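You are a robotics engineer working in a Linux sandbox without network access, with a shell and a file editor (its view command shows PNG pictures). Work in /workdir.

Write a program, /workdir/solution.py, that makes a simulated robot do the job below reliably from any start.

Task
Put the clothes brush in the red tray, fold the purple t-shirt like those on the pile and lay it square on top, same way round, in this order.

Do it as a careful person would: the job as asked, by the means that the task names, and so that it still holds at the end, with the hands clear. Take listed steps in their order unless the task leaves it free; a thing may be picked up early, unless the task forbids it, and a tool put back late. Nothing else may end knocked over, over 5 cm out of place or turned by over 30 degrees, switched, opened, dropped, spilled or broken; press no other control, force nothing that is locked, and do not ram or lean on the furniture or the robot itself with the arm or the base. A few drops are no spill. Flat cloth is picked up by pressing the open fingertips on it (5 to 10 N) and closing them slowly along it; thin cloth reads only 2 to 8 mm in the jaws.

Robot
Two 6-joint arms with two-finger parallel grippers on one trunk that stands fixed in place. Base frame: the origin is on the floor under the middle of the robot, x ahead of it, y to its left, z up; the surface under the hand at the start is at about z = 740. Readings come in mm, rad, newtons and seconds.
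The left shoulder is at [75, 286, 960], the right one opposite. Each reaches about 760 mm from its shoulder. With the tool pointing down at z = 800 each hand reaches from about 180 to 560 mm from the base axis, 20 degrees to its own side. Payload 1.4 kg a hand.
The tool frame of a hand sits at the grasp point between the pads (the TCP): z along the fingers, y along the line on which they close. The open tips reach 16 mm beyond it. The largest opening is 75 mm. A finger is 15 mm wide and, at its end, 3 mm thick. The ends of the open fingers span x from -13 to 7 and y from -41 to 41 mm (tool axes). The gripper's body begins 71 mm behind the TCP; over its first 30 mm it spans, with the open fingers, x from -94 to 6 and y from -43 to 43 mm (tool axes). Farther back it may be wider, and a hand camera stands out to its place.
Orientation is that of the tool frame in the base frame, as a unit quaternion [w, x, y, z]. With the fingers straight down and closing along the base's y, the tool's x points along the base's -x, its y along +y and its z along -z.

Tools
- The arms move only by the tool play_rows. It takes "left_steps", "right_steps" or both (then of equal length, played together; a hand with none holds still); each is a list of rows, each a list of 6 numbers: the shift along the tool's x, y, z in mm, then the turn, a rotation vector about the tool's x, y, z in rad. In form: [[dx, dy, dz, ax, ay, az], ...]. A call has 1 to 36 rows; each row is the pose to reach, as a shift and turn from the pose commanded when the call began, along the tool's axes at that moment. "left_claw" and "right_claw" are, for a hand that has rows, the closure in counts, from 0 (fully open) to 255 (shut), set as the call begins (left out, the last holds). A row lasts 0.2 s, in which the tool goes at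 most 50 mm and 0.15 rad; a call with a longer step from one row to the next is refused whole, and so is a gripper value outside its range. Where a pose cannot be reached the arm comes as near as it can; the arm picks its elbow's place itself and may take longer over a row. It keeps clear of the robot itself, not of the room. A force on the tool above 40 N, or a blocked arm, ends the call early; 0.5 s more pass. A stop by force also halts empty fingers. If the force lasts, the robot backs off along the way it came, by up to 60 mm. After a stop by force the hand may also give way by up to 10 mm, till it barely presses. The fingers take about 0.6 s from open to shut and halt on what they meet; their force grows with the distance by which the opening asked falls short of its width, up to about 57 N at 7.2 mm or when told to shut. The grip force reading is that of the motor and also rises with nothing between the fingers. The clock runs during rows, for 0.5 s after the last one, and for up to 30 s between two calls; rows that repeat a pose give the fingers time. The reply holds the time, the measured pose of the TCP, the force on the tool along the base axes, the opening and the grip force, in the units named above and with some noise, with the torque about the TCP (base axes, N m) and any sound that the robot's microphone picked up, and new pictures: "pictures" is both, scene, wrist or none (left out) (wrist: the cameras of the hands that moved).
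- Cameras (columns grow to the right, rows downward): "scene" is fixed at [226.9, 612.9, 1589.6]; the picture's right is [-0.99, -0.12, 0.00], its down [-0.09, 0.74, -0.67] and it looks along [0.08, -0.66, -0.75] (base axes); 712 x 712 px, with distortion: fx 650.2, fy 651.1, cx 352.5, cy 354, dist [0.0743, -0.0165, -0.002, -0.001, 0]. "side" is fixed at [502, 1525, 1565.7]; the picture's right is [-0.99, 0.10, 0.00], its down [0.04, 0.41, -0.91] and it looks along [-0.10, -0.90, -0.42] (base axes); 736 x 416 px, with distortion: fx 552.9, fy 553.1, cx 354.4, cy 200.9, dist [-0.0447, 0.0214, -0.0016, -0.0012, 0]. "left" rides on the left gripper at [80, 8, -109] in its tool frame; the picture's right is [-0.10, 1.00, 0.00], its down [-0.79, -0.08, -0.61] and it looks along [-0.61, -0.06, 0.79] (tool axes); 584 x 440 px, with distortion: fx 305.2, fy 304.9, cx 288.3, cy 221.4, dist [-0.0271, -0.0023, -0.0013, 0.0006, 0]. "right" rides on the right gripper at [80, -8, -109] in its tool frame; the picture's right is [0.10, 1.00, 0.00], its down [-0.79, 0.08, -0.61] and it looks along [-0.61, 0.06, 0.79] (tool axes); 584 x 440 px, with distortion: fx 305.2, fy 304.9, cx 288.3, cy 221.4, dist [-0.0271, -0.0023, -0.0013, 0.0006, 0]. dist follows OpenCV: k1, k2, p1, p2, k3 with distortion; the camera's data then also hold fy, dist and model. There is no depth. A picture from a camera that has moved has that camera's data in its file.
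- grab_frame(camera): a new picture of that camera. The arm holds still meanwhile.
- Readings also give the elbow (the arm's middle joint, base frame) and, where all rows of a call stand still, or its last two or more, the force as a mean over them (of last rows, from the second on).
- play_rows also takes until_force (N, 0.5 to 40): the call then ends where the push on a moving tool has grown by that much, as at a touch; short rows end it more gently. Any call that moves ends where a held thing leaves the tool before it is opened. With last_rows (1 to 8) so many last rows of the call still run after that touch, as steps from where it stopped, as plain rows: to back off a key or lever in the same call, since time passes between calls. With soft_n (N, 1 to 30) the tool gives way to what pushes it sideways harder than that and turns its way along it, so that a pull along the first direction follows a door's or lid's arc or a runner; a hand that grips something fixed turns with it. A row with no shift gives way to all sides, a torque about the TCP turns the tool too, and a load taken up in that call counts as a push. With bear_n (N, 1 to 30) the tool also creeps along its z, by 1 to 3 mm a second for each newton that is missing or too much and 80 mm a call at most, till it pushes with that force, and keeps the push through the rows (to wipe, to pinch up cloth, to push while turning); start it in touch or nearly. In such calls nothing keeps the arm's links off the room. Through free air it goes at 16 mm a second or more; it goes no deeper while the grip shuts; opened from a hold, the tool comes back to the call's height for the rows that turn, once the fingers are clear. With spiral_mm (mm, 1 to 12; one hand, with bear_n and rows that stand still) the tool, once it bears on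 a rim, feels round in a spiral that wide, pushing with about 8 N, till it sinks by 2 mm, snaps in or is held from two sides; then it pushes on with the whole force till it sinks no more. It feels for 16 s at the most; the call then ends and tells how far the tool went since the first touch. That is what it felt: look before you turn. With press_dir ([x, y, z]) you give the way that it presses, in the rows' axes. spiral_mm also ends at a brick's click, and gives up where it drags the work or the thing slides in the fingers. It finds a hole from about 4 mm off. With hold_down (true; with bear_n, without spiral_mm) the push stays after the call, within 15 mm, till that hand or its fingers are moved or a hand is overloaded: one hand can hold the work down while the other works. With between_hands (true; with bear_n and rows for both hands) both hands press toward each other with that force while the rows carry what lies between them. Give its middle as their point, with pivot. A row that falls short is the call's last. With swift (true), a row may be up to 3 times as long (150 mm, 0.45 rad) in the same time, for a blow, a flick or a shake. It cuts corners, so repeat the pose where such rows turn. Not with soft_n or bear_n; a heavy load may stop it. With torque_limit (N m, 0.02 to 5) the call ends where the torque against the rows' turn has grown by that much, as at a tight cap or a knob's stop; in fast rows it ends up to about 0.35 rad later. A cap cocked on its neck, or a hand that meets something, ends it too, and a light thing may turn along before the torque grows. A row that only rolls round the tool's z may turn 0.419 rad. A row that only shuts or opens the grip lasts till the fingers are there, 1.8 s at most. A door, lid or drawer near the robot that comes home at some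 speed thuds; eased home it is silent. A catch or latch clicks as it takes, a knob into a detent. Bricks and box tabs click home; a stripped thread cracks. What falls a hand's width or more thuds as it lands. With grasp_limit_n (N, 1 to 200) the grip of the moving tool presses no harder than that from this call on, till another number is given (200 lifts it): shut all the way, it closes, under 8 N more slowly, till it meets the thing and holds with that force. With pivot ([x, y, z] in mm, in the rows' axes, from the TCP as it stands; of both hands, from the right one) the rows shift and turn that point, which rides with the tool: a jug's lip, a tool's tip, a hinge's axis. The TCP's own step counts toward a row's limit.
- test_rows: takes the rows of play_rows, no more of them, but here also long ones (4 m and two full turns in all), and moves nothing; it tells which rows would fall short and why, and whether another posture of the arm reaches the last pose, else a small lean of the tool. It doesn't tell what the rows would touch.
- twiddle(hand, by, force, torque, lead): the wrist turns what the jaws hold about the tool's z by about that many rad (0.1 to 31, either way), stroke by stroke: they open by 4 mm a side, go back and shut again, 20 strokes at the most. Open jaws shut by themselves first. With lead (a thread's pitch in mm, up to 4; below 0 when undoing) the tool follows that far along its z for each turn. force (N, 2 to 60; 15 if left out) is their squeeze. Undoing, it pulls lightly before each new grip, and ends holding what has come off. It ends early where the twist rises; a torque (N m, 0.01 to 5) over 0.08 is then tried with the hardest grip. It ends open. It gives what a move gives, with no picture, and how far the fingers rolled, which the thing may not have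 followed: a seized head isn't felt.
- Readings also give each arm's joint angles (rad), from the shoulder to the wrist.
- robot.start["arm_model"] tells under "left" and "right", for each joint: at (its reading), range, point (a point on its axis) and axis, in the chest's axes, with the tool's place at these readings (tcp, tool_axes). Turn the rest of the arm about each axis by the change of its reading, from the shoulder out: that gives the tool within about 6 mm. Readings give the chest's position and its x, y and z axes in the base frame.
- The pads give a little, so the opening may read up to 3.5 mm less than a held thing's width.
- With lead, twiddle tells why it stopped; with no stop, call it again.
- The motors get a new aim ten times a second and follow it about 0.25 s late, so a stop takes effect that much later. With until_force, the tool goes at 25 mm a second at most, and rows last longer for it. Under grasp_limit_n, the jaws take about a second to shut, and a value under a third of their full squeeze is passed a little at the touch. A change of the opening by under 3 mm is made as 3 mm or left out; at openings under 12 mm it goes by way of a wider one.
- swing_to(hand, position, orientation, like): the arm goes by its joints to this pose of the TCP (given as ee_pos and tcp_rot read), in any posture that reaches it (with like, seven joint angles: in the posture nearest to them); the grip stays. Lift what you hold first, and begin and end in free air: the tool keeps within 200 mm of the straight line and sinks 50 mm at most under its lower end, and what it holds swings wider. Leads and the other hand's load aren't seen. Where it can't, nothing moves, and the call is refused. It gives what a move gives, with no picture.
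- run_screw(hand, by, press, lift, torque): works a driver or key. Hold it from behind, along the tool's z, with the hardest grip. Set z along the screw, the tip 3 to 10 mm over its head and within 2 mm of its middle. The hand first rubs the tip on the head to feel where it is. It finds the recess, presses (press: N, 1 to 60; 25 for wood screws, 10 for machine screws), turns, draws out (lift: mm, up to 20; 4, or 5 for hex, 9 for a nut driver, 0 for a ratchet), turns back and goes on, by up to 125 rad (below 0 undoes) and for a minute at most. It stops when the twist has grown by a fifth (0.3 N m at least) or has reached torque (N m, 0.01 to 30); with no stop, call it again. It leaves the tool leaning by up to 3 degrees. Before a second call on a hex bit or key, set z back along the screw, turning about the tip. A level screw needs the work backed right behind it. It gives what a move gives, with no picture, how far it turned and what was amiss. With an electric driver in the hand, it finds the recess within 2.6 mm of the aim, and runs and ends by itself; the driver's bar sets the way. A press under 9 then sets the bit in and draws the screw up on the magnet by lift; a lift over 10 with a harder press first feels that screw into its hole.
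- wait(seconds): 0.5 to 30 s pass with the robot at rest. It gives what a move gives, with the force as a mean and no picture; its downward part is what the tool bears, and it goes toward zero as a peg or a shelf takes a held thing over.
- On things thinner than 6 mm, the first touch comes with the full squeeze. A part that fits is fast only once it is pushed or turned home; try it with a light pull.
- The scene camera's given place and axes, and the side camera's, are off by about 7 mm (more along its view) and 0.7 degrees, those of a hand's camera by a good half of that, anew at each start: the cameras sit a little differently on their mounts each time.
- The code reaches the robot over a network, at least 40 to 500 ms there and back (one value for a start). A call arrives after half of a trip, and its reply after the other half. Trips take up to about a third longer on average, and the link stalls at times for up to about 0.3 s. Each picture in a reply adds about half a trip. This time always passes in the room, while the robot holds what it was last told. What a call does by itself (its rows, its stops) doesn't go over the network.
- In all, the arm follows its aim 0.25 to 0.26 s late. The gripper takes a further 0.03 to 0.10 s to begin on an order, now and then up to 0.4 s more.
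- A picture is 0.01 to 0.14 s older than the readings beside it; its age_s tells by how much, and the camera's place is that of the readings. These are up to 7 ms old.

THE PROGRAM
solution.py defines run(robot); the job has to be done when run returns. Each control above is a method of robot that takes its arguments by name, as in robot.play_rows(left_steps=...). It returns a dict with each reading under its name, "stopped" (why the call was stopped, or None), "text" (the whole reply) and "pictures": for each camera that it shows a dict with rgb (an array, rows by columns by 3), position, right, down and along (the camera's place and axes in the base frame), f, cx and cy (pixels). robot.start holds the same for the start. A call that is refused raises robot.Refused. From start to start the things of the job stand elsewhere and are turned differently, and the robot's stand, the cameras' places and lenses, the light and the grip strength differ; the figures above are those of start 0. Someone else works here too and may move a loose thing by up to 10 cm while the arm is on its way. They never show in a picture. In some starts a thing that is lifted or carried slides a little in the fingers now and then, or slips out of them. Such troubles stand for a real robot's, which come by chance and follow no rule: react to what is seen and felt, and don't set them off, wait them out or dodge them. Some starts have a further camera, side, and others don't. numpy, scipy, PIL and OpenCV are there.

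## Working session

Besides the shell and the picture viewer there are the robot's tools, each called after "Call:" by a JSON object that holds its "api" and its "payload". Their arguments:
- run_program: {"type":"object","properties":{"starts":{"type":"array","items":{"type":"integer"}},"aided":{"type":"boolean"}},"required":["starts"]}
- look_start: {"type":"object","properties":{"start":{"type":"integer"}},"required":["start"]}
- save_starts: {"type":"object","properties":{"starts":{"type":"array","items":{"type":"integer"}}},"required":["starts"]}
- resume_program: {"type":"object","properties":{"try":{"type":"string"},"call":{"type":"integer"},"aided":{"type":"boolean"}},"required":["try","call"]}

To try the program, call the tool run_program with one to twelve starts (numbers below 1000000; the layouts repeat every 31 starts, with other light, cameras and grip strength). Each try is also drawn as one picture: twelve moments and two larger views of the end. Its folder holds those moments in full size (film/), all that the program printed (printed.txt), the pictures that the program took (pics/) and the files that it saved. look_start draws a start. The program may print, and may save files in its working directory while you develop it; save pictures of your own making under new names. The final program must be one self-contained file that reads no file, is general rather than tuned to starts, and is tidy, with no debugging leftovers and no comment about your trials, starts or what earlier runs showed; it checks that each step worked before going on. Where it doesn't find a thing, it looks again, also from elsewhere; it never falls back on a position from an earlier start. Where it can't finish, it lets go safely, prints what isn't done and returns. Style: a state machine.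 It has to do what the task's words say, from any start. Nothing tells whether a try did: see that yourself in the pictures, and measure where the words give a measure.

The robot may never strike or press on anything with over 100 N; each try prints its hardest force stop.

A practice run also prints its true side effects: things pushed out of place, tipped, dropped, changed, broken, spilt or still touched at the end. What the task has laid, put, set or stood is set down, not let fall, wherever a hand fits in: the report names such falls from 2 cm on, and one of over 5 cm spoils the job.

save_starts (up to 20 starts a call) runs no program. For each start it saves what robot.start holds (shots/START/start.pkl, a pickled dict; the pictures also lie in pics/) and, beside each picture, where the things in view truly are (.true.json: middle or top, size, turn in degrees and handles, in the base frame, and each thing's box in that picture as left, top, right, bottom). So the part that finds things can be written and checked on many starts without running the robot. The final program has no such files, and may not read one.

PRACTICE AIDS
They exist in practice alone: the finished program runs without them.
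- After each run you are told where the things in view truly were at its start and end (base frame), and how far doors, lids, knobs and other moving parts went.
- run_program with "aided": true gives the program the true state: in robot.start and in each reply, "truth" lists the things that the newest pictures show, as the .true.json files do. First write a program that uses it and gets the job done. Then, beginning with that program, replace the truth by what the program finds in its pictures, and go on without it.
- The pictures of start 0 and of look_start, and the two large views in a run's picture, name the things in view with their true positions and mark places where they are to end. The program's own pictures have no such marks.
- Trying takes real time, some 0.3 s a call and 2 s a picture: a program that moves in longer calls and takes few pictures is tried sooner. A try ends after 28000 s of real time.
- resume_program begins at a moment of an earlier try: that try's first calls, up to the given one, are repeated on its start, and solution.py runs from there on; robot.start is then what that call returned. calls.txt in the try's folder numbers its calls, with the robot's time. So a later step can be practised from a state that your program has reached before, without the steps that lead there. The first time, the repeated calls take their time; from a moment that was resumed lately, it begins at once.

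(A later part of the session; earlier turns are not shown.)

View /workdir/view/scenes0.png

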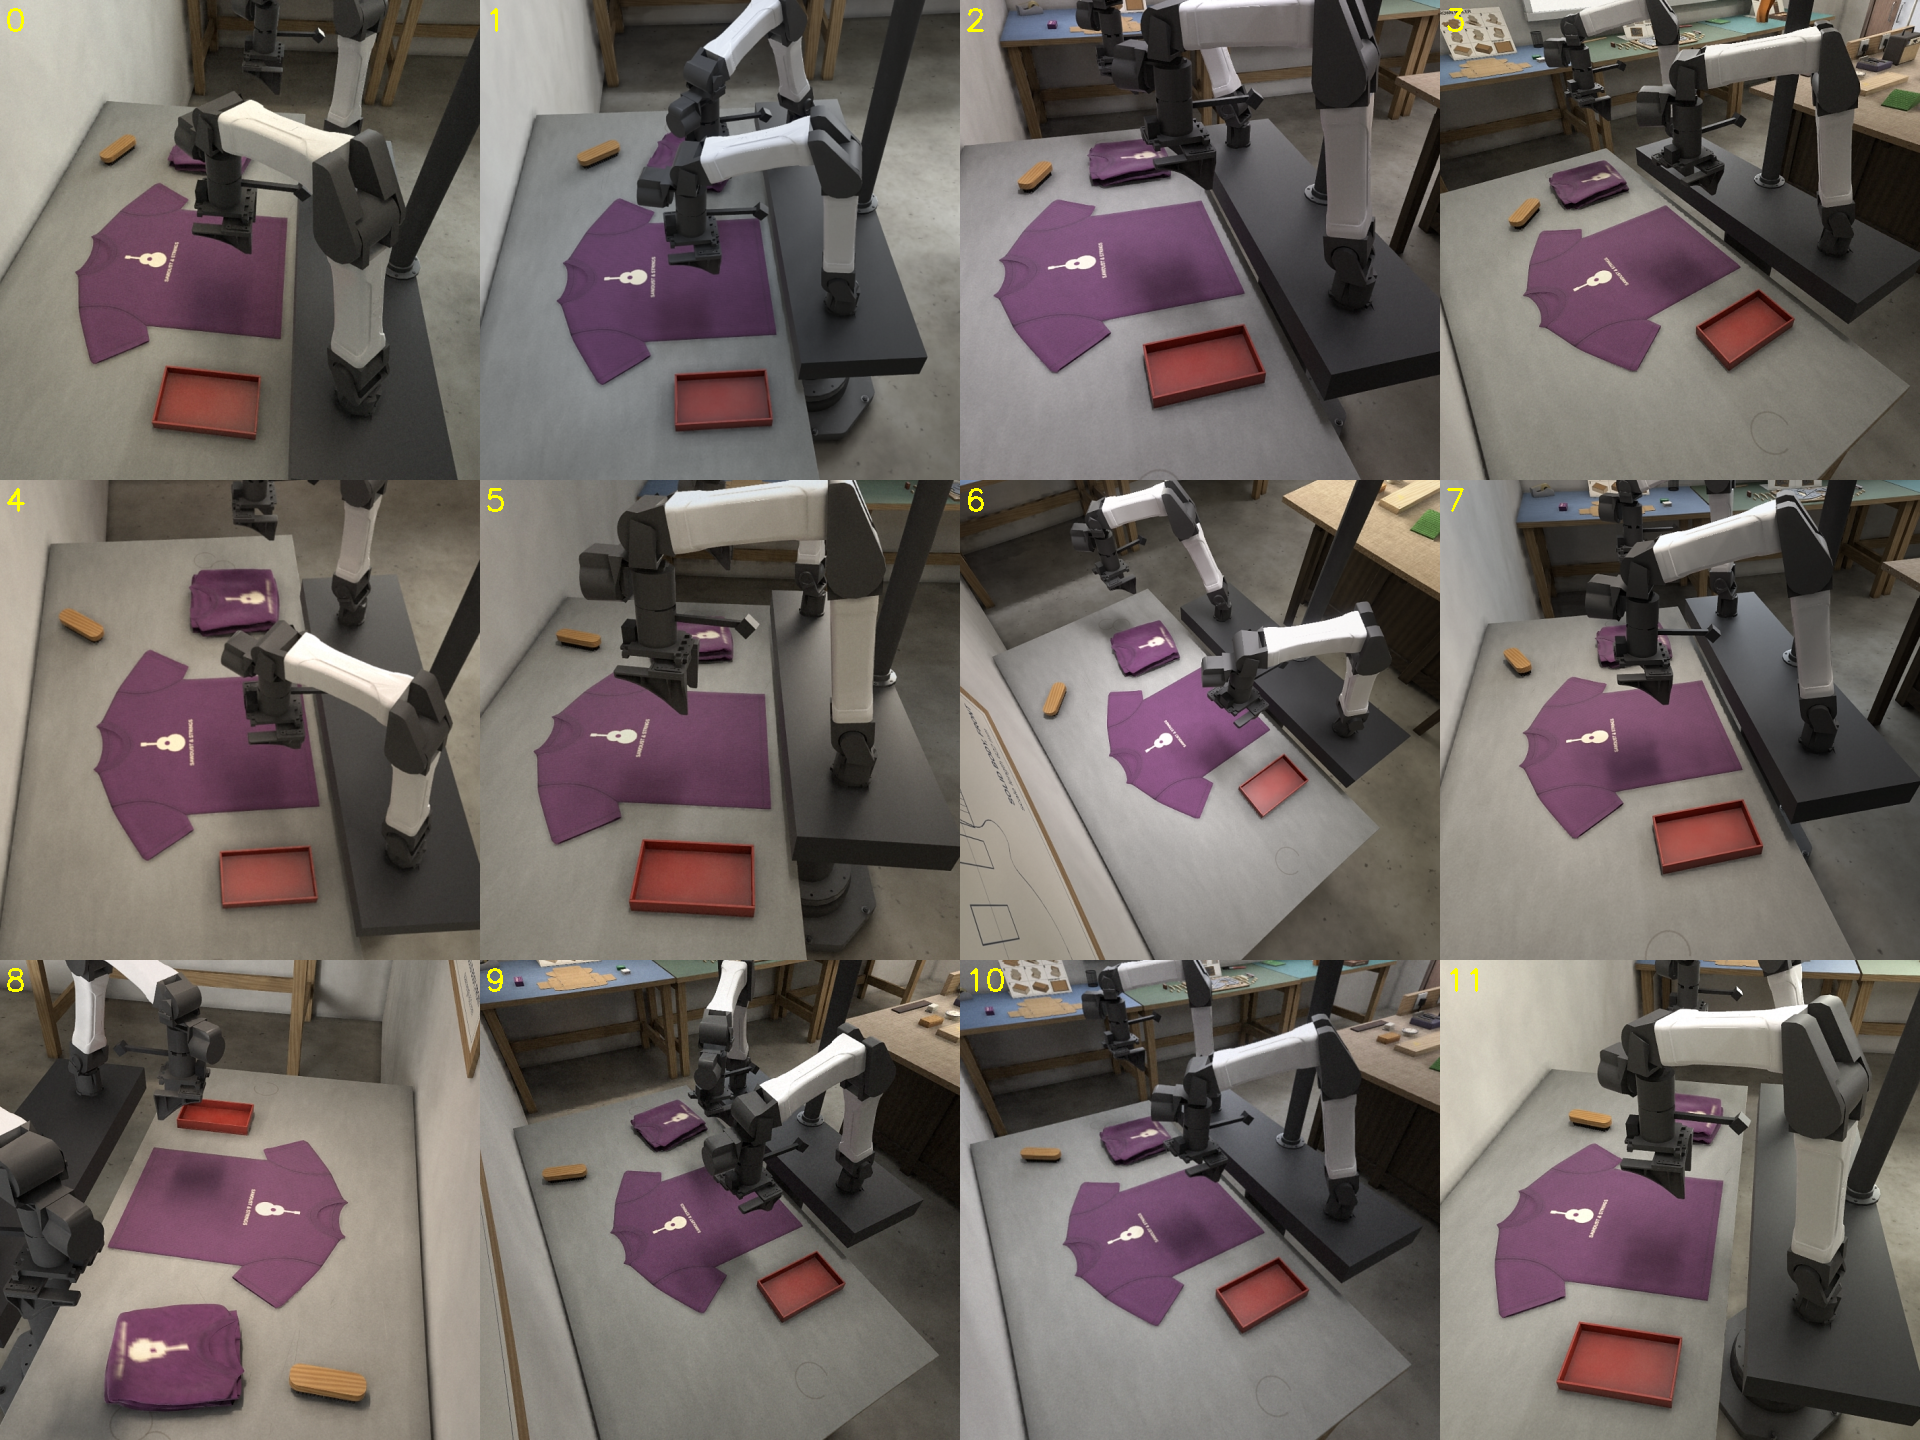

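View /workdir/view/scenes1.png

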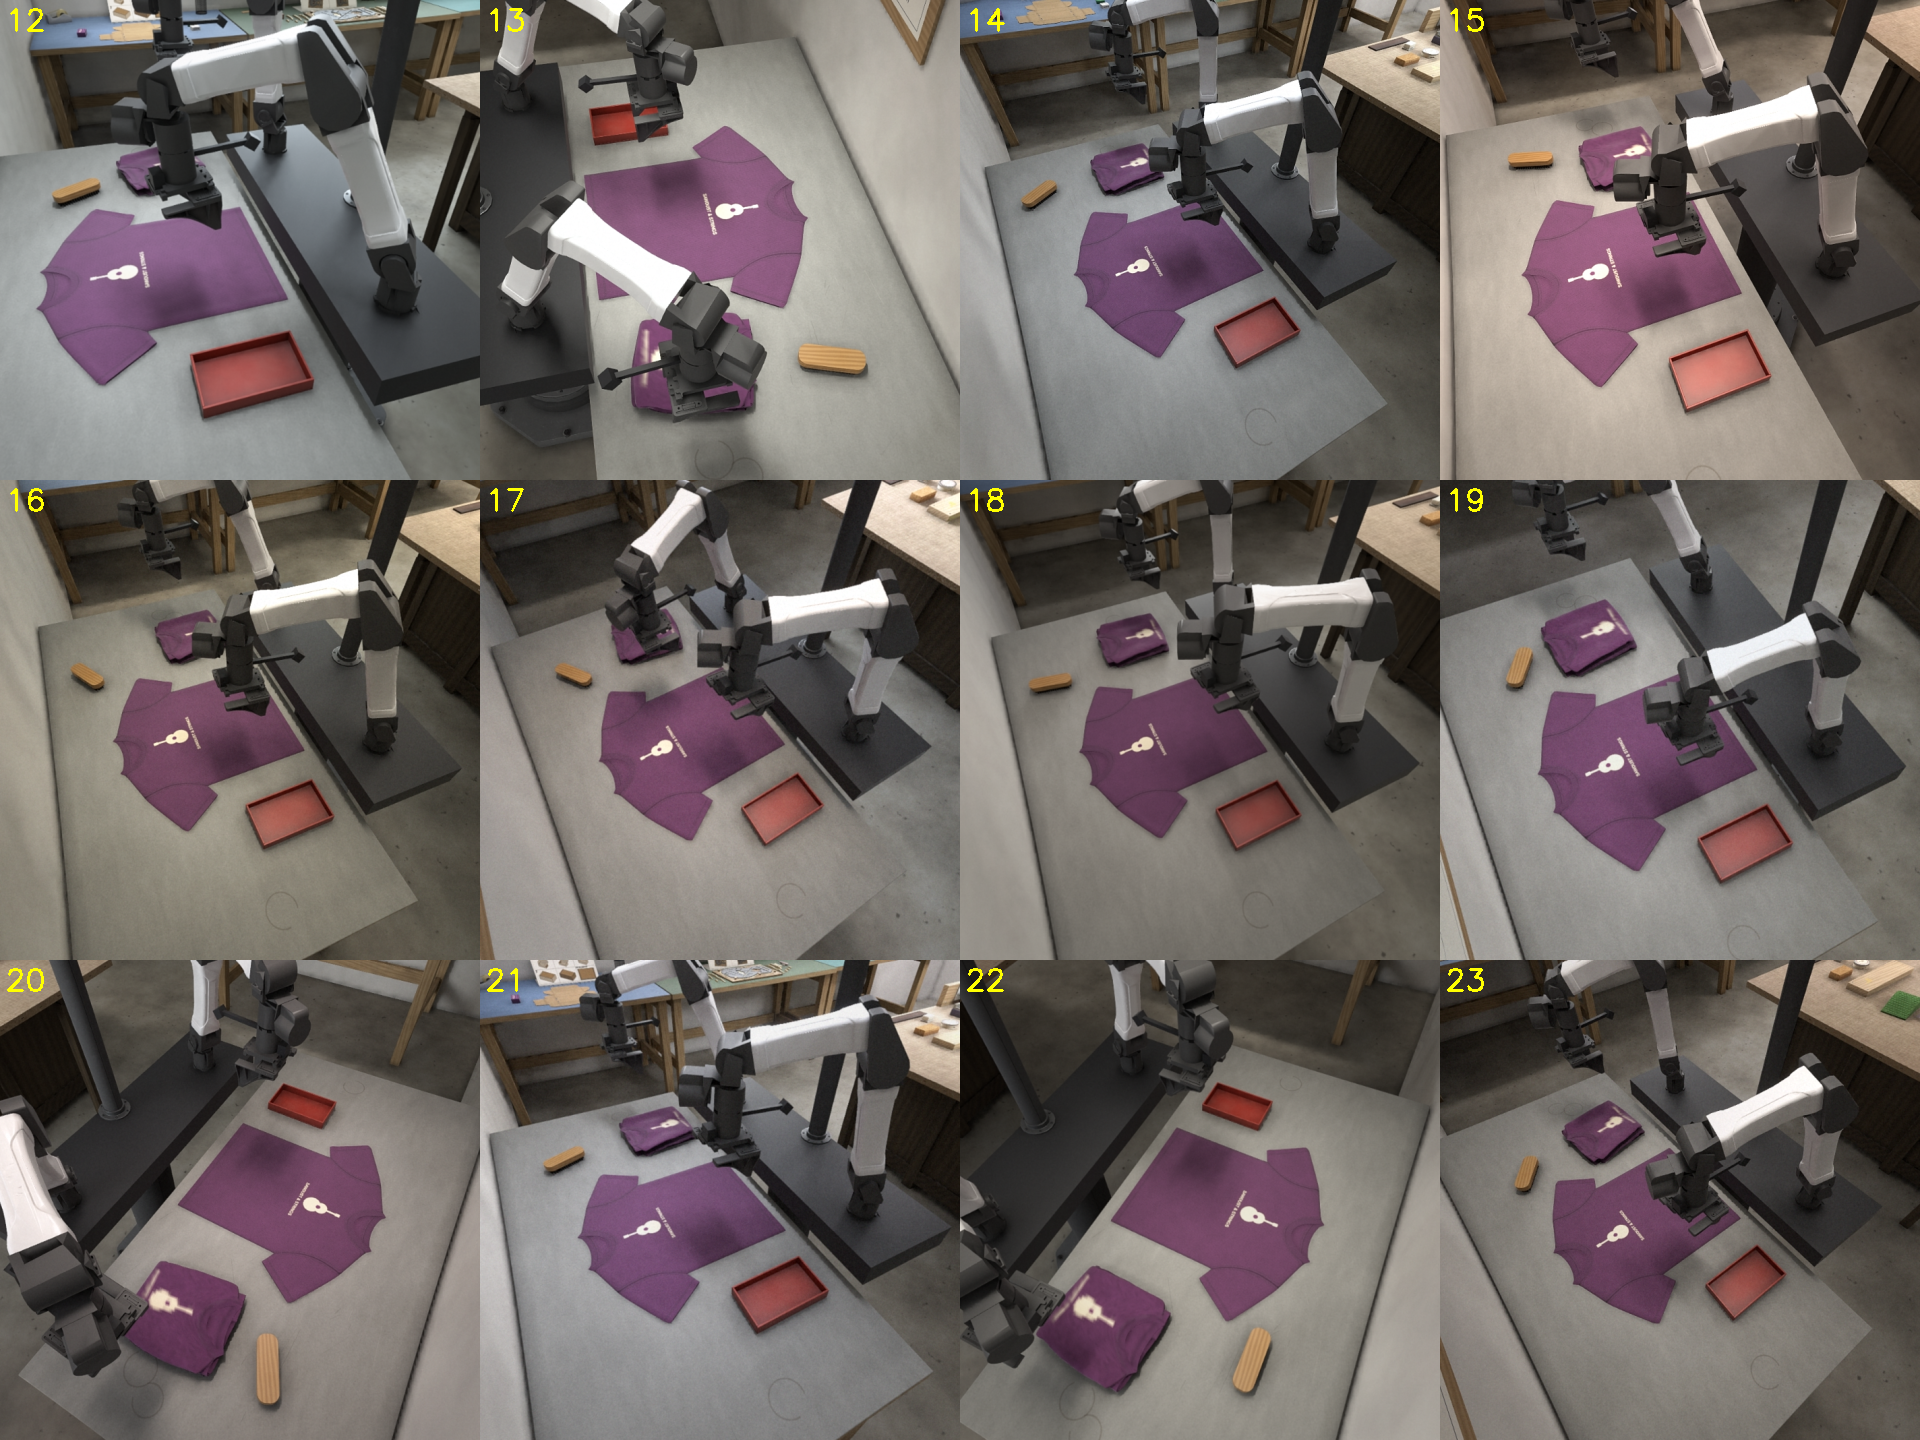

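View /workdir/view/scenes2.png

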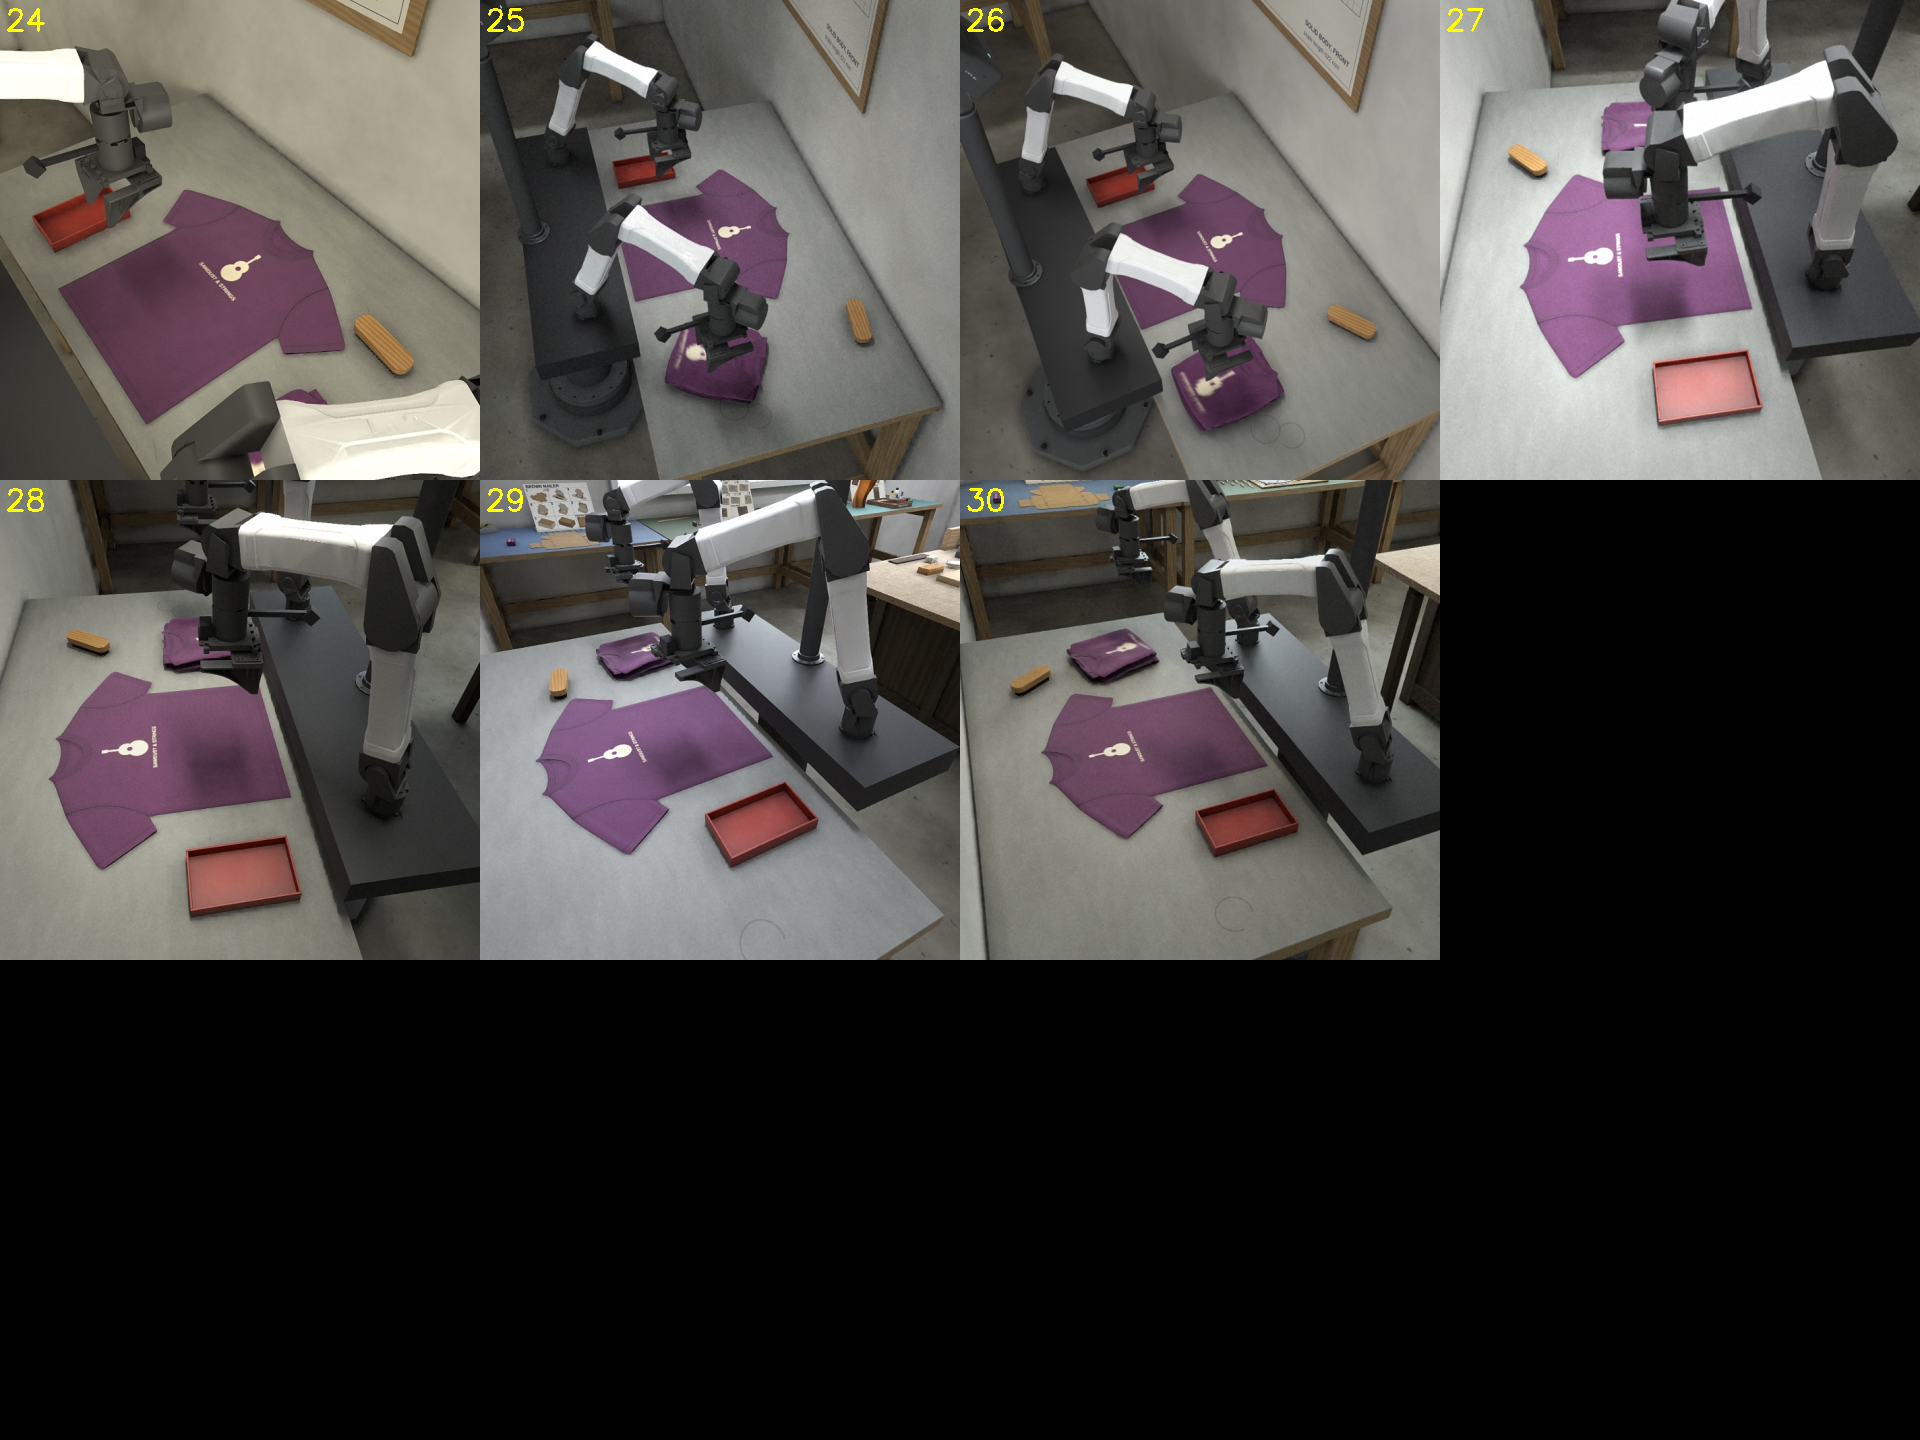

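```bash
cd /workdir; cat > dev/ortho.py <<'E'
import pickle,json,numpy as np,cv2,sys
def project(p,P):
    d=np.asarray(P,float)-np.asarray(p['position'])
    z=d@np.asarray(p['along']);x=d@np.asarray(p['right'])/z;y=d@np.asarray(p['down'])/z
    k1,k2,p1,p2,k3=p['dist'];r2=x*x+y*y;k=1+k1*r2+k2*r2*r2+k3*r2**3
    xd=x*k+2*p1*x*y+p2*(r2+2*x*x);yd=y*k+p1*(r2+2*y*y)+2*p2*x*y
    return np.stack([p['f']*xd+p['cx'],p['fy']*yd+p['cy']],-1)
def ortho(p,z,x0=100,x1=900,y0=-700,y1=600,s=1.0):
    xs=np.arange(x1,x0,-1/s);ys=np.arange(y1,y0,-1/s)
    X,Y=np.meshgrid(xs,ys,indexing='ij')
    uv=project(p,np.stack([X,Y,np.full_like(X,z)],-1)).astype(np.float32)
    return cv2.remap(p['rgb'],uv[...,0],uv[...,1],cv2.INTER_CUBIC)
E
python3 -c "
import sys;sys.path.insert(0,'dev')
from ortho import *
s=pickle.load(open('shots/8/start.pkl','rb'))
a=s['pictures']['scene']['rgb'][500:700,120:400]
s2=pickle.load(open('shots/20/start.pkl','rb'))
b=s2['pictures']['scene']['rgb'][430:630,140:420]
s3=pickle.load(open('shots/22/start.pkl','rb'))
c=s3['pictures']['scene']['rgb'][445:645,80:360]
s4=pickle.load(open('shots/4/start.pkl','rb'))
d=s4['pictures']['scene']['rgb'][90:290,210:490]
im=np.vstack([np.hstack([a,b]),np.hstack([c,d])])
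im=cv2.resize(im,None,fx=2.5,fy=2.5,interpolation=cv2.INTER_CUBIC)
im=np.clip(im*1.6,0,255).astype(np.uint8)
cv2.imwrite('view/a.png',im[...,::-1])
cv2.imwrite('view/b.png',np.clip(ortho(s['pictures']['scene'],742)*1.5,0,255).astype(np.uint8)[...,::-1])
"
```

```text
(no output)
```

View /workdir/view/a.png

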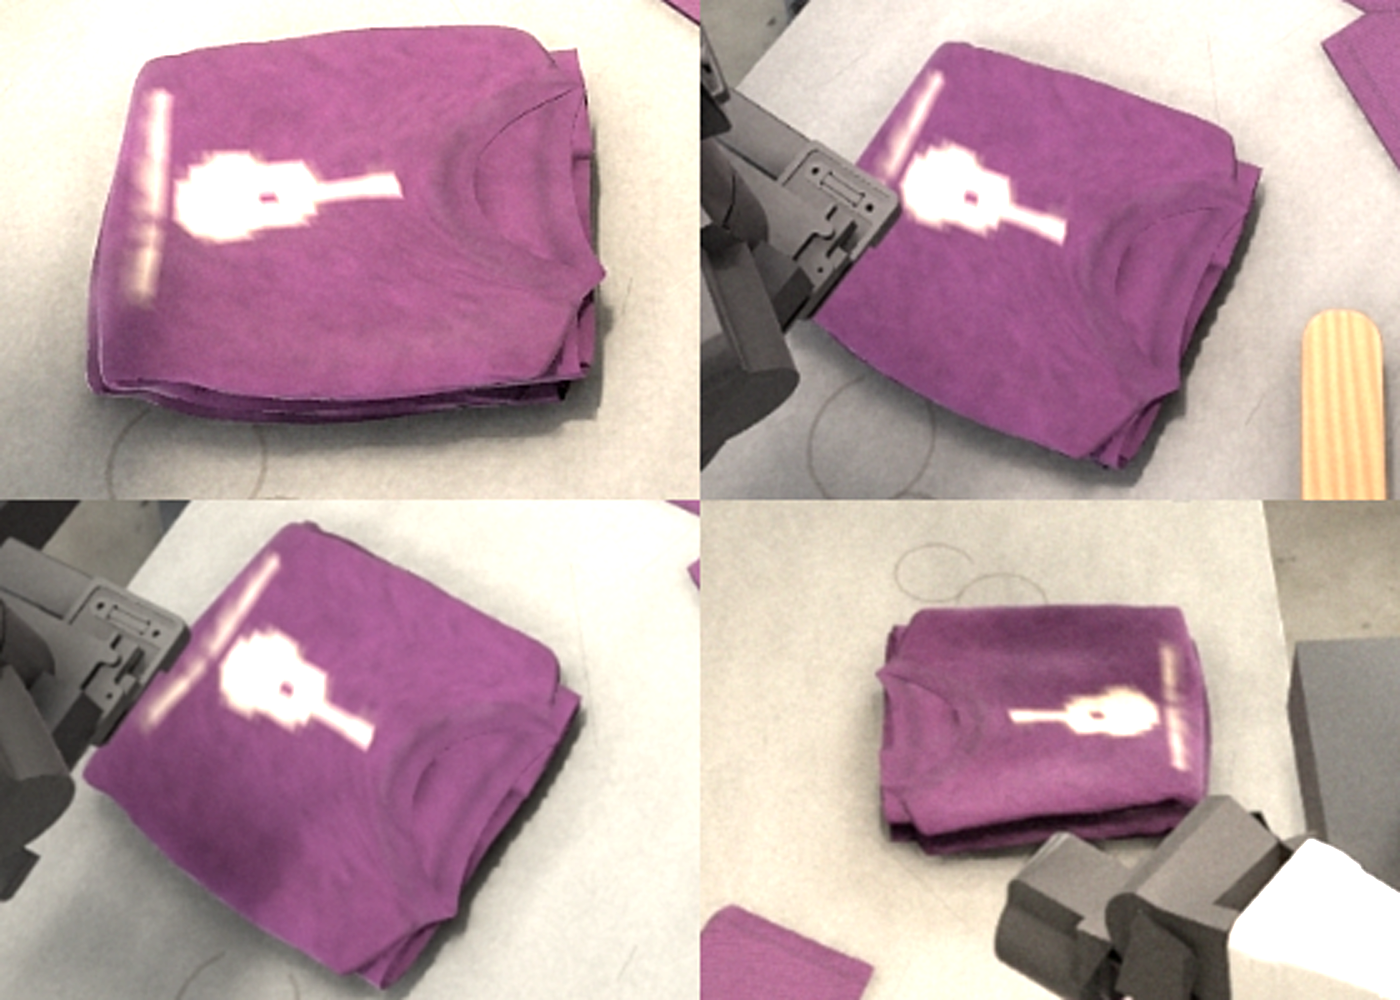

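View /workdir/view/b.png

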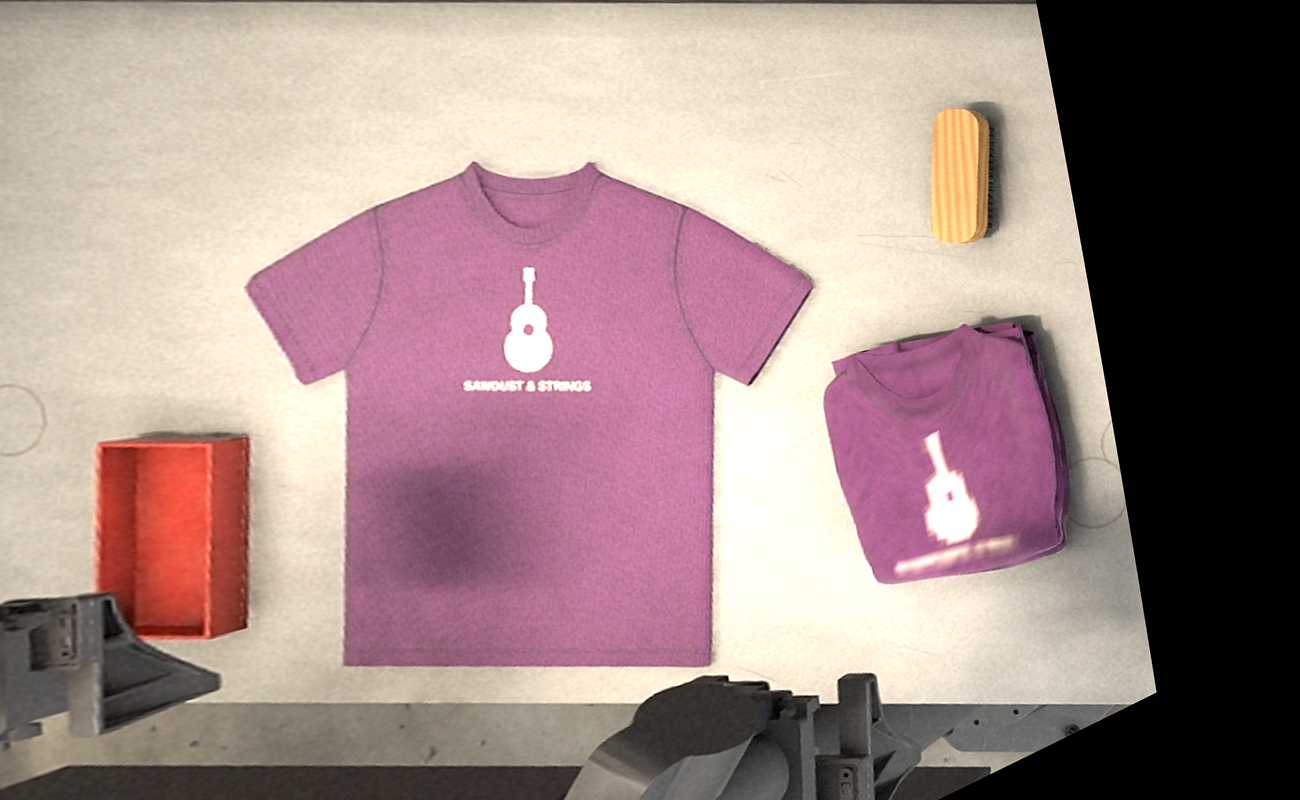

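```bash
cd /workdir; cat > dev/kin.py <<'E'
import numpy as np,pickle
from scipy.spatial.transform import Rotation as Rot
J=[0,1,3,4,5,6]
class Kin:
    def __init__(s,m,chest=(0,0,960)):
        s.at=np.array(m['at'])[J];s.rng=np.array(m['range'])[J];s.pt=np.array(m['point'])[J]+chest
        s.ax=np.array(m['axis'])[J];s.ax/=np.linalg.norm(s.ax,axis=1)[:,None]
        s.tcp=np.array(m['tcp'])+chest;s.R=Rot.from_matrix(np.array(m['tool_axes']).T).as_matrix()
    def fk(s,q):
        R=np.eye(3);t=np.zeros(3);P=[];A=[]
        for i in range(6):
            P.append(R@s.pt[i]+t);A.append(R@s.ax[i])
            Ri=Rot.from_rotvec(s.ax[i]*(q[i]-s.at[i])).as_matrix()
            t=R@(s.pt[i]-Ri@s.pt[i])+t;R=R@Ri
        return R@s.tcp+t,R@s.R,np.array(P),np.array(A)
    def ik(s,p,R,q=None,n=60):
        if q is None:
            q=s.at.copy();b=s.pt[0];q[0]=-s.ax[0][2]*-1*np.arctan2(p[1]-b[1],p[0]-b[0]) ;q[1]=.8;q[2]=1.3;q[3]=.8;q[4]=1.57;q[5]=0
        q=np.array(q,float)
        for _ in range(n):
            p0,R0,P,A=s.fk(q)
            e=np.r_[p-p0,200*Rot.from_matrix(R@R0.T).as_rotvec()]
            if np.linalg.norm(e)<.05:break
            Jm=np.vstack([np.cross(A,p0-P).T,200*A.T])
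            dq=np.linalg.solve(Jm.T@Jm+100*np.eye(6),Jm.T@e)
            dq*=min(1,.3/np.abs(dq).max())
            q=np.clip(q+dq,s.rng[:,0],s.rng[:,1])
        return q,np.linalg.norm(e)
D=np.diag([-1.,1,-1])
def ori(yaw=0,tilt=0,tdir=None):
    "yaw about z of default; fingers lean by tilt toward azimuth tdir (deg)"
    if tdir is None:tdir=yaw
    a=np.radians(tdir)
    return Rot.from_rotvec(np.radians(tilt)*np.array([np.sin(a),-np.cos(a),0])).as_matrix()@Rot.from_euler('z',yaw,degrees=True).as_matrix()@D
if __name__=='__main__':
    s=pickle.load(open('shots/0/start.pkl','rb'))
    k=Kin(s['arm_model']['right'])
    print(np.round(k.fk(np.array([0,0,np.pi/2,np.pi/2,np.pi/2,0]))[2],1),k.fk(np.array([0,0,np.pi/2,np.pi/2,np.pi/2,0]))[:2])
    for z in (756,900,1100,1250):
      for yaw in (0,45,90,115):
        out=[]
        for tilt in (-20,0,15,30,40,50,70,90):
            ok=[];q=None
            for r in list(range(100,800,10)):
                q2,e=k.ik(np.array([60+r,-300,z]),ori(yaw,tilt,0),None)
                if e<1: ok.append(r)
            out.append(f'{tilt}:{min(ok)}-{max(ok)}' if ok else f'{tilt}:none')
        print('z',z,'yaw',yaw,*out)
E
time python3 dev/kin.py
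```

```text
[[  60.  -300.   919.1]
 [  80.  -300.   960. ]
 [  80.  -300.  1224. ]
 [ 325.  -300.  1284. ]
 [ 364.5 -299.9 1210.1]
 [ 325.  -299.9 1174.7]] (array([ 280.92508812, -300.00803945, 1043.68845804]), array([[-1.00000000e+00,  6.20045215e-06,  2.68528918e-05],
       [ 6.20069590e-06,  1.00000000e+00,  9.07715622e-06],
       [-2.68528355e-05,  9.07732272e-06, -1.00000000e+00]]))
z 756 yaw 0 -20:100-400 0:100-490 15:120-550 30:190-610 40:230-650 50:260-690 70:420-740 90:580-750
z 756 yaw 45 -20:100-410 0:100-500 15:130-560 30:200-620 40:240-660 50:270-700 70:120-740 90:590-740
z 756 yaw 90 -20:100-440 0:100-530 15:160-590 30:220-650 40:250-690 50:290-710 70:100-740 90:100-730
z 756 yaw 115 -20:100-450 0:110-550 15:180-610 30:240-670 40:270-700 50:100-720 70:100-740 90:100-720
z 900 yaw 0 -20:100-330 0:100-450 15:100-520 30:100-590 40:100-630 50:140-670 70:290-740 90:470-770
z 900 yaw 45 -20:100-340 0:100-460 15:100-530 30:100-600 40:100-640 50:110-680 70:130-740 90:490-770
z 900 yaw 90 -20:100-350 0:100-490 15:100-560 30:100-630 40:100-670 50:100-710 70:100-760 90:110-770
z 900 yaw 115 -20:100-360 0:100-510 15:100-580 30:100-650 40:100-690 50:100-720 70:100-760 90:100-770
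z 1100 yaw 0 -20:none 0:none 15:none 30:120-460 40:100-520 50:100-570 70:100-670 90:180-740
z 1100 yaw 45 -20:none 0:none 15:none 30:130-470 40:120-530 50:130-590 70:160-680 90:170-740
z 1100 yaw 90 -20:none 0:none 15:260-350 30:150-510 40:140-570 50:150-620 70:170-710 90:180-750
z 1100 yaw 115 -20:none 0:none 15:260-390 30:160-540 40:150-600 50:160-640 70:170-720 90:210-760
z 1250 yaw 0 -20:none 0:none 15:none 30:none 40:none 50:230-360 70:100-540 90:100-650
z 1250 yaw 45 -20:none 0:none 15:none 30:none 40:none 50:220-390 70:100-560 90:100-660
z 1250 yaw 90 -20:none 0:none 15:none 30:none 40:none 50:210-460 70:100-600 90:170-680
z 1250 yaw 115 -20:none 0:none 15:none 30:none 40:none 50:200-500 70:180-620 90:170-690
real	1m5.063s
user	1m5.033s
sys	0m0.080s
```

```bash
cd /workdir; cat > dev/base.py <<'E'
import time
import numpy as np, cv2
from scipy.spatial.transform import Rotation as Rot, Slerp
HANDS=('left','right')
DOWN=np.diag([-1.,1,-1])
BASE={'left':np.array([60.,300]),'right':np.array([60.,-300])}
def rz(a): return Rot.from_euler('z',a,degrees=True).as_matrix()
def ori(yaw=0,tilt=0,tdir=None):
    if tdir is None: tdir=yaw
    a=np.radians(tdir)
    return Rot.from_rotvec(np.radians(tilt)*np.array([np.sin(a),-np.cos(a),0])).as_matrix()@rz(yaw)@DOWN
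def quat2R(q): return Rot.from_quat([q[1],q[2],q[3],q[0]]).as_matrix()
def ik(hand,p,R):
    """returns (margin, q): margin>0 reachable (mm / deg)"""
    p=np.asarray(p,float)
    W=p-44.1*R[:,0]-166.4*R[:,2]
    d=W[:2]-BASE[hand];az=np.arctan2(d[1],d[0]);r=np.hypot(*d)
    e=np.array([np.cos(az),np.sin(az),0]);n=np.array([-e[1],e[0],0])
    z=R[:,2];u=z-n*(z@n);nu=np.linalg.norm(u);u/=max(nu,1e-9)
    a=r-20-73.9*(u@e);b=W[2]-960-73.9*u[2]
    L=np.hypot(a,b);l1,l2=264.,252.2
    reach=l1+l2-L
    c=np.clip((l1*l1+l2*l2-L*L)/(2*l1*l2),-1,1);inner=np.arccos(c)
    up=np.arctan2(b,a)+np.arccos(np.clip((l1*l1+L*L-l2*l2)/(2*l1*L),-1,1))
    q2=np.pi/2-up
    fore=up-(np.pi-inner)-0.2402
    q3=fore-up+np.pi
    q4=fore-np.arctan2(u[2],u@e)
    q5=np.arcsin(np.clip(z@n,-1,1))
    k=np.cross(u,n)   # j5 axis, outward
    q6=np.arctan2(np.cross(k,-R[:,0])@-z,k@-R[:,0])
    m=min(reach,*(np.degrees(v) for v in (2.059-q2,q2+1.536,q3-.035,3.054-q3,1.536-abs(q4),1.536-abs(q5),2.059-abs(q6))))
    return m,np.array([az,q2,q3,q4,q5,q6]),reach
class Rig:
    def __init__(s,robot):
        s.robot=robot;s.last=robot.start;s.cmd={h:s.read(h) for h in HANDS};s.n=0;s.verbose=True
    def read(s,h): return np.array(s.last[h+'_ee_pos'],float),quat2R(s.last[h+'_tcp_rot'])
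    def force(s,h): return np.array(s.last[h+'_contact_force'])
    def width(s,h): return s.last[h+'_gripper_width']
    def play(s,poses,claw=None,tag='',**kw):
        for h,ps in poses.items():
            p0,R0=s.cmd[h]
            kw[h+'_steps']=[[*map(float,R0.T@(p-p0)),*map(float,Rot.from_matrix(R0.T@R).as_rotvec())] for p,R in ps]
            if claw is not None:
                c=claw.get(h) if isinstance(claw,dict) else claw
                if c is not None: kw[h+'_claw']=int(c)
        t=time.time()
        r=s.last=s.robot.play_rows(**kw);s.n+=1
        for h,ps in poses.items():
            s.cmd[h]=ps[-1]
            if r['stopped'] or 'bear_n' in kw: s.cmd[h]=(s.read(h)[0],ps[-1][1])
        if s.verbose:
            print(f'[{s.n}] {tag} t={r["t"]} real={time.time()-t:.1f} stop={r["stopped"]}')
            for h,ps in poses.items():
                p,R=s.read(h)
                print('   ',h,'pos',np.round(p,1),'err',np.round(p-ps[-1][0],1),'rot',np.round(np.degrees(Rot.from_matrix(R@ps[-1][1].T).as_rotvec()),1),'F',s.force(h),'w',s.width(h),r[h+'_grasp_force'])
            for l in r['text'].split('\n'):
                if not l.startswith(('t:','left_','right_','chest')) and l.strip(): print('    >',l)
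        return r
    def path(s,way,step=40,turn=.12,hold=0):
        """way: hand -> list of (p,R) waypoints (same count); returns synchronised rows"""
        out={h:[] for h in way};cur={h:s.cmd[h] for h in way}
        for i in range(len(next(iter(way.values())))):
            n=1
            for h in way:
                p,R=way[h][i];R=cur[h][1] if R is None else R
                n=max(n,int(np.ceil(max(np.linalg.norm(np.array(p)-cur[h][0])/step,Rot.from_matrix(cur[h][1].T@R).magnitude()/turn)-1e-6)))
            for h in way:
                p,R=way[h][i];p=np.array(p,float);p0,R0=cur[h];R=R0 if R is None else R
                v=Rot.from_matrix(R0.T@R).as_rotvec()
                out[h]+=[(p0+(p-p0)*k/n,R0@Rot.from_rotvec(v*k/n).as_matrix()) for k in range(1,n+1)]
                cur[h]=(p,R)
        for h in way: out[h]+=[out[h][-1]]*hold
        return out
    def move(s,way,step=40,turn=.12,hold=0,claw=None,pictures=None,**kw):
        way={h:(w if isinstance(w,list) else [w]) for h,w in way.items()}
        rows=s.path(way,step,turn,hold);n=len(next(iter(rows.values())))
        for a in range(0,n,36):
            k=dict(kw)
            if pictures and a+36>=n:k['pictures']=pictures
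            r=s.play({h:v[a:a+36] for h,v in rows.items()},claw if a==0 else None,**k)
            if r['stopped']:break
        return r
    def stay(s,hands,n=1,claw=None,**kw):
        return s.play({h:[s.cmd[h]]*n for h in hands},claw,**kw)
    def shift(s,hands,d,**kw):
        return s.move({h:(s.cmd[h][0]+d,None) for h in hands},**kw)
    def snap(s,*cams):
        return [s.robot.grab_frame(camera=c)['pictures'][c] for c in cams]
def truth(r,name):
    return [t for t in r['truth'] if t['name']==name]
E
cat > dev/t_ik.py <<'E'
import sys;sys.path.insert(0,'dev')
from base import *
import pickle
for i in range(3):
    s=pickle.load(open(f'shots/{i}/start.pkl','rb'))
    for h in HANDS:
        print(h,np.round(ik(h,s[h+'_ee_pos'],quat2R(s[h+'_tcp_rot']))[1],3),s[h+'_joint angles'])
E
python3 dev/t_ik.py
cat > solution.py <<'E'
import sys,os
sys.path.insert(0,'/workdir/dev')
from base import *
def run(robot):
    print(os.getcwd())
    g=Rig(robot)
    t=truth(robot.start,'purple t-shirt')[0];print(t)
    cl,cr=np.array(t['own_corners'][0]),np.array(t['own_corners'][1])
    pl=cl+[25,-30,0];pr=cr+[25,30,0]
    R=ori(0)
    g.move({'left':[([pl[0]+40,pl[1],900],R),([pl[0],pl[1],790],R)],'right':[([pr[0]+40,pr[1],900],R),([pr[0],pr[1],790],R)]},claw=100,hold=2,pictures='both',tag='hover')
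    print(g.last['text'])
    for h in HANDS:
        g.shift([h],[0,0,-50],step=5,until_force=6,tag='touch')
    g.stay(HANDS,6,bear_n=7,tag='bear',pictures='wrist')
    g.stay(HANDS,8,claw=255,bear_n=7,grasp_limit_n=40,tag='pinch',pictures='both')
    g.shift(HANDS,[20,0,100],step=20,tag='lift',pictures='both')
    g.move({'left':([380,pl[1],1050],ori(0,30)),'right':([380,pr[1],1050],ori(0,30))},step=25,tag='up',pictures='scene')
    g.move({'left':([560,pl[1],1290],ori(0,90)),'right':([560,pr[1],1290],ori(0,90))},step=25,tag='up2',hold=5,pictures='scene')
    g.snap('side')
    print(g.last['truth'])
    g.move({'left':([330,pl[1],1290],ori(0,90)),'right':([330,pr[1],1290],ori(0,90))},step=25,tag='back',hold=5,pictures='scene')
    g.snap('side')
    g.move({'left':[([330,pl[1],1220],ori(0,80)),([680,pl[1],790],ori(0,45))],'right':[([330,pr[1],1220],ori(0,80)),([680,pr[1],790],ori(0,45))]},step=25,tag='lay',hold=2,pictures='scene')
    g.stay(HANDS,3,claw=100,tag='open')
    g.move({'left':([400,450,950],ori(0,0)),'right':([400,-450,950],ori(0,0))},tag='away',pictures='scene')
    print(g.last['truth'])
E
```

```text
left [-0.752  0.261  1.654  1.393  0.006  0.746] [0.752, 0.26, 0.0, 1.489, 1.393, 1.576, 0.747]
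right [-0.687  0.081  1.409  1.319 -0.014  0.683] [-0.688, 0.082, 0.0, 1.731, 1.321, 1.583, -0.682]
left [-0.225  0.16   1.374  1.217 -0.007  0.221] [0.223, 0.159, 0.0, 1.768, 1.218, 1.564, 0.222]
right [ 0.779  0.316  1.573  1.251 -0.003 -0.777] [0.778, 0.316, 0.0, 1.567, 1.251, 1.573, 0.777]
left [-0.73   0.222  1.676  1.451 -0.006  0.724] [0.73, 0.222, 0.0, 1.468, 1.45, 1.566, 0.726]
right [-0.733  0.423  1.723  1.291 -0.01   0.729] [-0.733, 0.424, 0.0, 1.417, 1.292, 1.581, -0.73]
```

Call:
{"api": "run_program", "payload": {"starts": [0], "aided": true}}

```text
start 0: the program ran to its end; ended at 41 s after 14 calls; force stops 0; side effects: none; picture: runs/003_start0/film.png
truly, at the start (base frame, mm): clothes brush middle [711.0, -438.0, 757.0], turned -27.0 degrees; red tray top [315.0, 295.0, 744.0], turned -90.0 degrees; purple t-shirt middle [444.0, -40.0, 742.0], its own corners (two of the hem, then the upper outer ends) [[184.0, 142.0, 742.0], [184.0, -222.0, 743.0], [571.0, -315.0, 743.0], [571.0, 234.0, 743.0]], the middle of its top edge [668.0, -40.0, 742.0], 100% lying open; folded purple t-shirt middle [428.0, -477.0, 771.0], turned -96.0 degrees; folded purple t-shirt middle [425.0, -478.0, 750.0], turned -99.0 degrees; red tray middle [315.0, 295.0, 754.0], turned -90.0 degrees
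truly, at the end (base frame, mm): clothes brush middle [711.0, -438.0, 757.0], turned -27.0 degrees; red tray top [315.0, 295.0, 744.0], turned -90.0 degrees; purple t-shirt middle [575.0, -49.0, 750.0], its own corners (two of the hem, then the upper outer ends) [[679.0, 119.0, 748.0], [677.0, -187.0, 753.0], [470.0, -239.0, 741.0], [445.0, 124.0, 765.0]], the middle of its top edge [371.0, -54.0, 745.0], 66% lying open; folded purple t-shirt middle [428.0, -477.0, 771.0], turned -96.0 degrees; folded purple t-shirt middle [425.0, -478.0, 750.0], turned -99.0 degrees; red tray middle [315.0, 295.0, 754.0], turned -90.0 degrees
7 -10.3] rot [-0.3 -0.  -1.9] F [ 1.3 -1.4  0.6] w 3.1 35.6
    right pos [ 331.5 -187.5 1281.5] err [ 1.5  4.5 -8.5] rot [0.7 0.3 1.9] F [0.7 0.4 0.8] w 3.1 37.1
    > left joints allow a turn about the tool's z of: [1.92, -1.92]
    > right joints allow a turn about the tool's z of: [1.92, -1.92]
[10] lay t=35.4 real=39.2 stop=None
    left pos [679.3 106.9 786. ] err [-0.7 -5.1 -4. ] rot [-1.4 -0.6 -0.9] F [ 0.4 -2.4 -0.4] w 3.1 35.8
    right pos [ 678.2 -185.   788.6] err [-1.8  7.  -1.4] rot [ 1.1 -0.4  1.1] F [-3.3  0.4 -0.1] w 2.9 37.3
    > left joints allow a turn about the tool's z of: [2.269, -1.745]
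    > right joints allow a turn about the tool's z of: [1.92, -2.269]
[11] open t=37.1 real=9.2 stop=None
    left pos [680.5 113.9 784.4] err [ 0.5  1.9 -5.6] rot [-0.5 -0.3 -0.5] F [ 0.   0.3 -0.2] w 45.4 0.0
    right pos [ 679.  -189.1  788.8] err [-1.   2.9 -1.2] rot [ 0.9 -0.5  0.6] F [-1.8 -0.2  1.6] w 45.4 0.0
    > left joints allow a turn about the tool's z of: [2.269, -1.745]
    > right joints allow a turn about the tool's z of: [1.92, -2.269]
[12] away t=40.3 real=5.8 stop=None
    left pos [402.2 452.7 941.6] err [ 2.2  2.7 -8.4] rot [-0.2 -0.8 -0.2] F [ 0.3 -0.8  0.7] w 45.4 0.0
    right pos [ 400.4 -453.4  942.8] err [ 0.4 -3.4 -7.2] rot [ 0.5  0.3 -0.2] F [ 2.1  0.  -0.4] w 45.4 0.1
    > left joints allow a turn about the tool's z of: [1.571, -2.443]
    > right joints allow a turn about the tool's z of: [2.443, -1.571]
[{'name': 'clothes brush', 'centre': [711.0, -438.0, 757.0], 'size': [44.0, 130.0, 34.0], 'yaw': -27.0, 'tilt': 0, 'foot_top_z': [740.0, 774.0]}, {'name': 'red tray', 'top': [315.0, 295.0, 744.0], 'size': [102.0, 182.0], 'yaw': -90.0}, {'name': 'purple t-shirt', 'centre': [575.0, -49.0, 750.0], 'corners': [[457.0, -246.0, 749.0], [714.0, -204.0, 764.0], [738.0, 117.0, 760.0], [445.0, 124.0, 765.0]], 'top_z': 790.0, 'own_corners': [[679.0, 119.0, 748.0], [677.0, -187.0, 753.0], [470.0, -239.0, 741.0], [445.0, 124.0, 765.0]], 'lies_open': 0.66, 'neck': [371.0, -54.0, 745.0]}, {'name': 'folded purple t-shirt', 'centre': [428.0, -477.0, 771.0], 'size': [215.0, 244.0, 21.0], 'yaw': -96.0, 'tilt': 0, 'foot_top_z': [761.0, 781.0]}, {'name': 'folded purple t-shirt', 'centre': [425.0, -478.0, 750.0], 'size': [215.0, 244.0, 21.0], 'yaw': -99.0, 'tilt': 0, 'foot_top_z': [738.0, 762.0]}, {'name': 'red tray', 'centre': [315.0, 295.0, 754.0], 'size':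 [110.0, 190.0, 28.0], 'yaw': -90.0, 'tilt': 0, 'foot_top_z': [740.0, 768.0]}]
```

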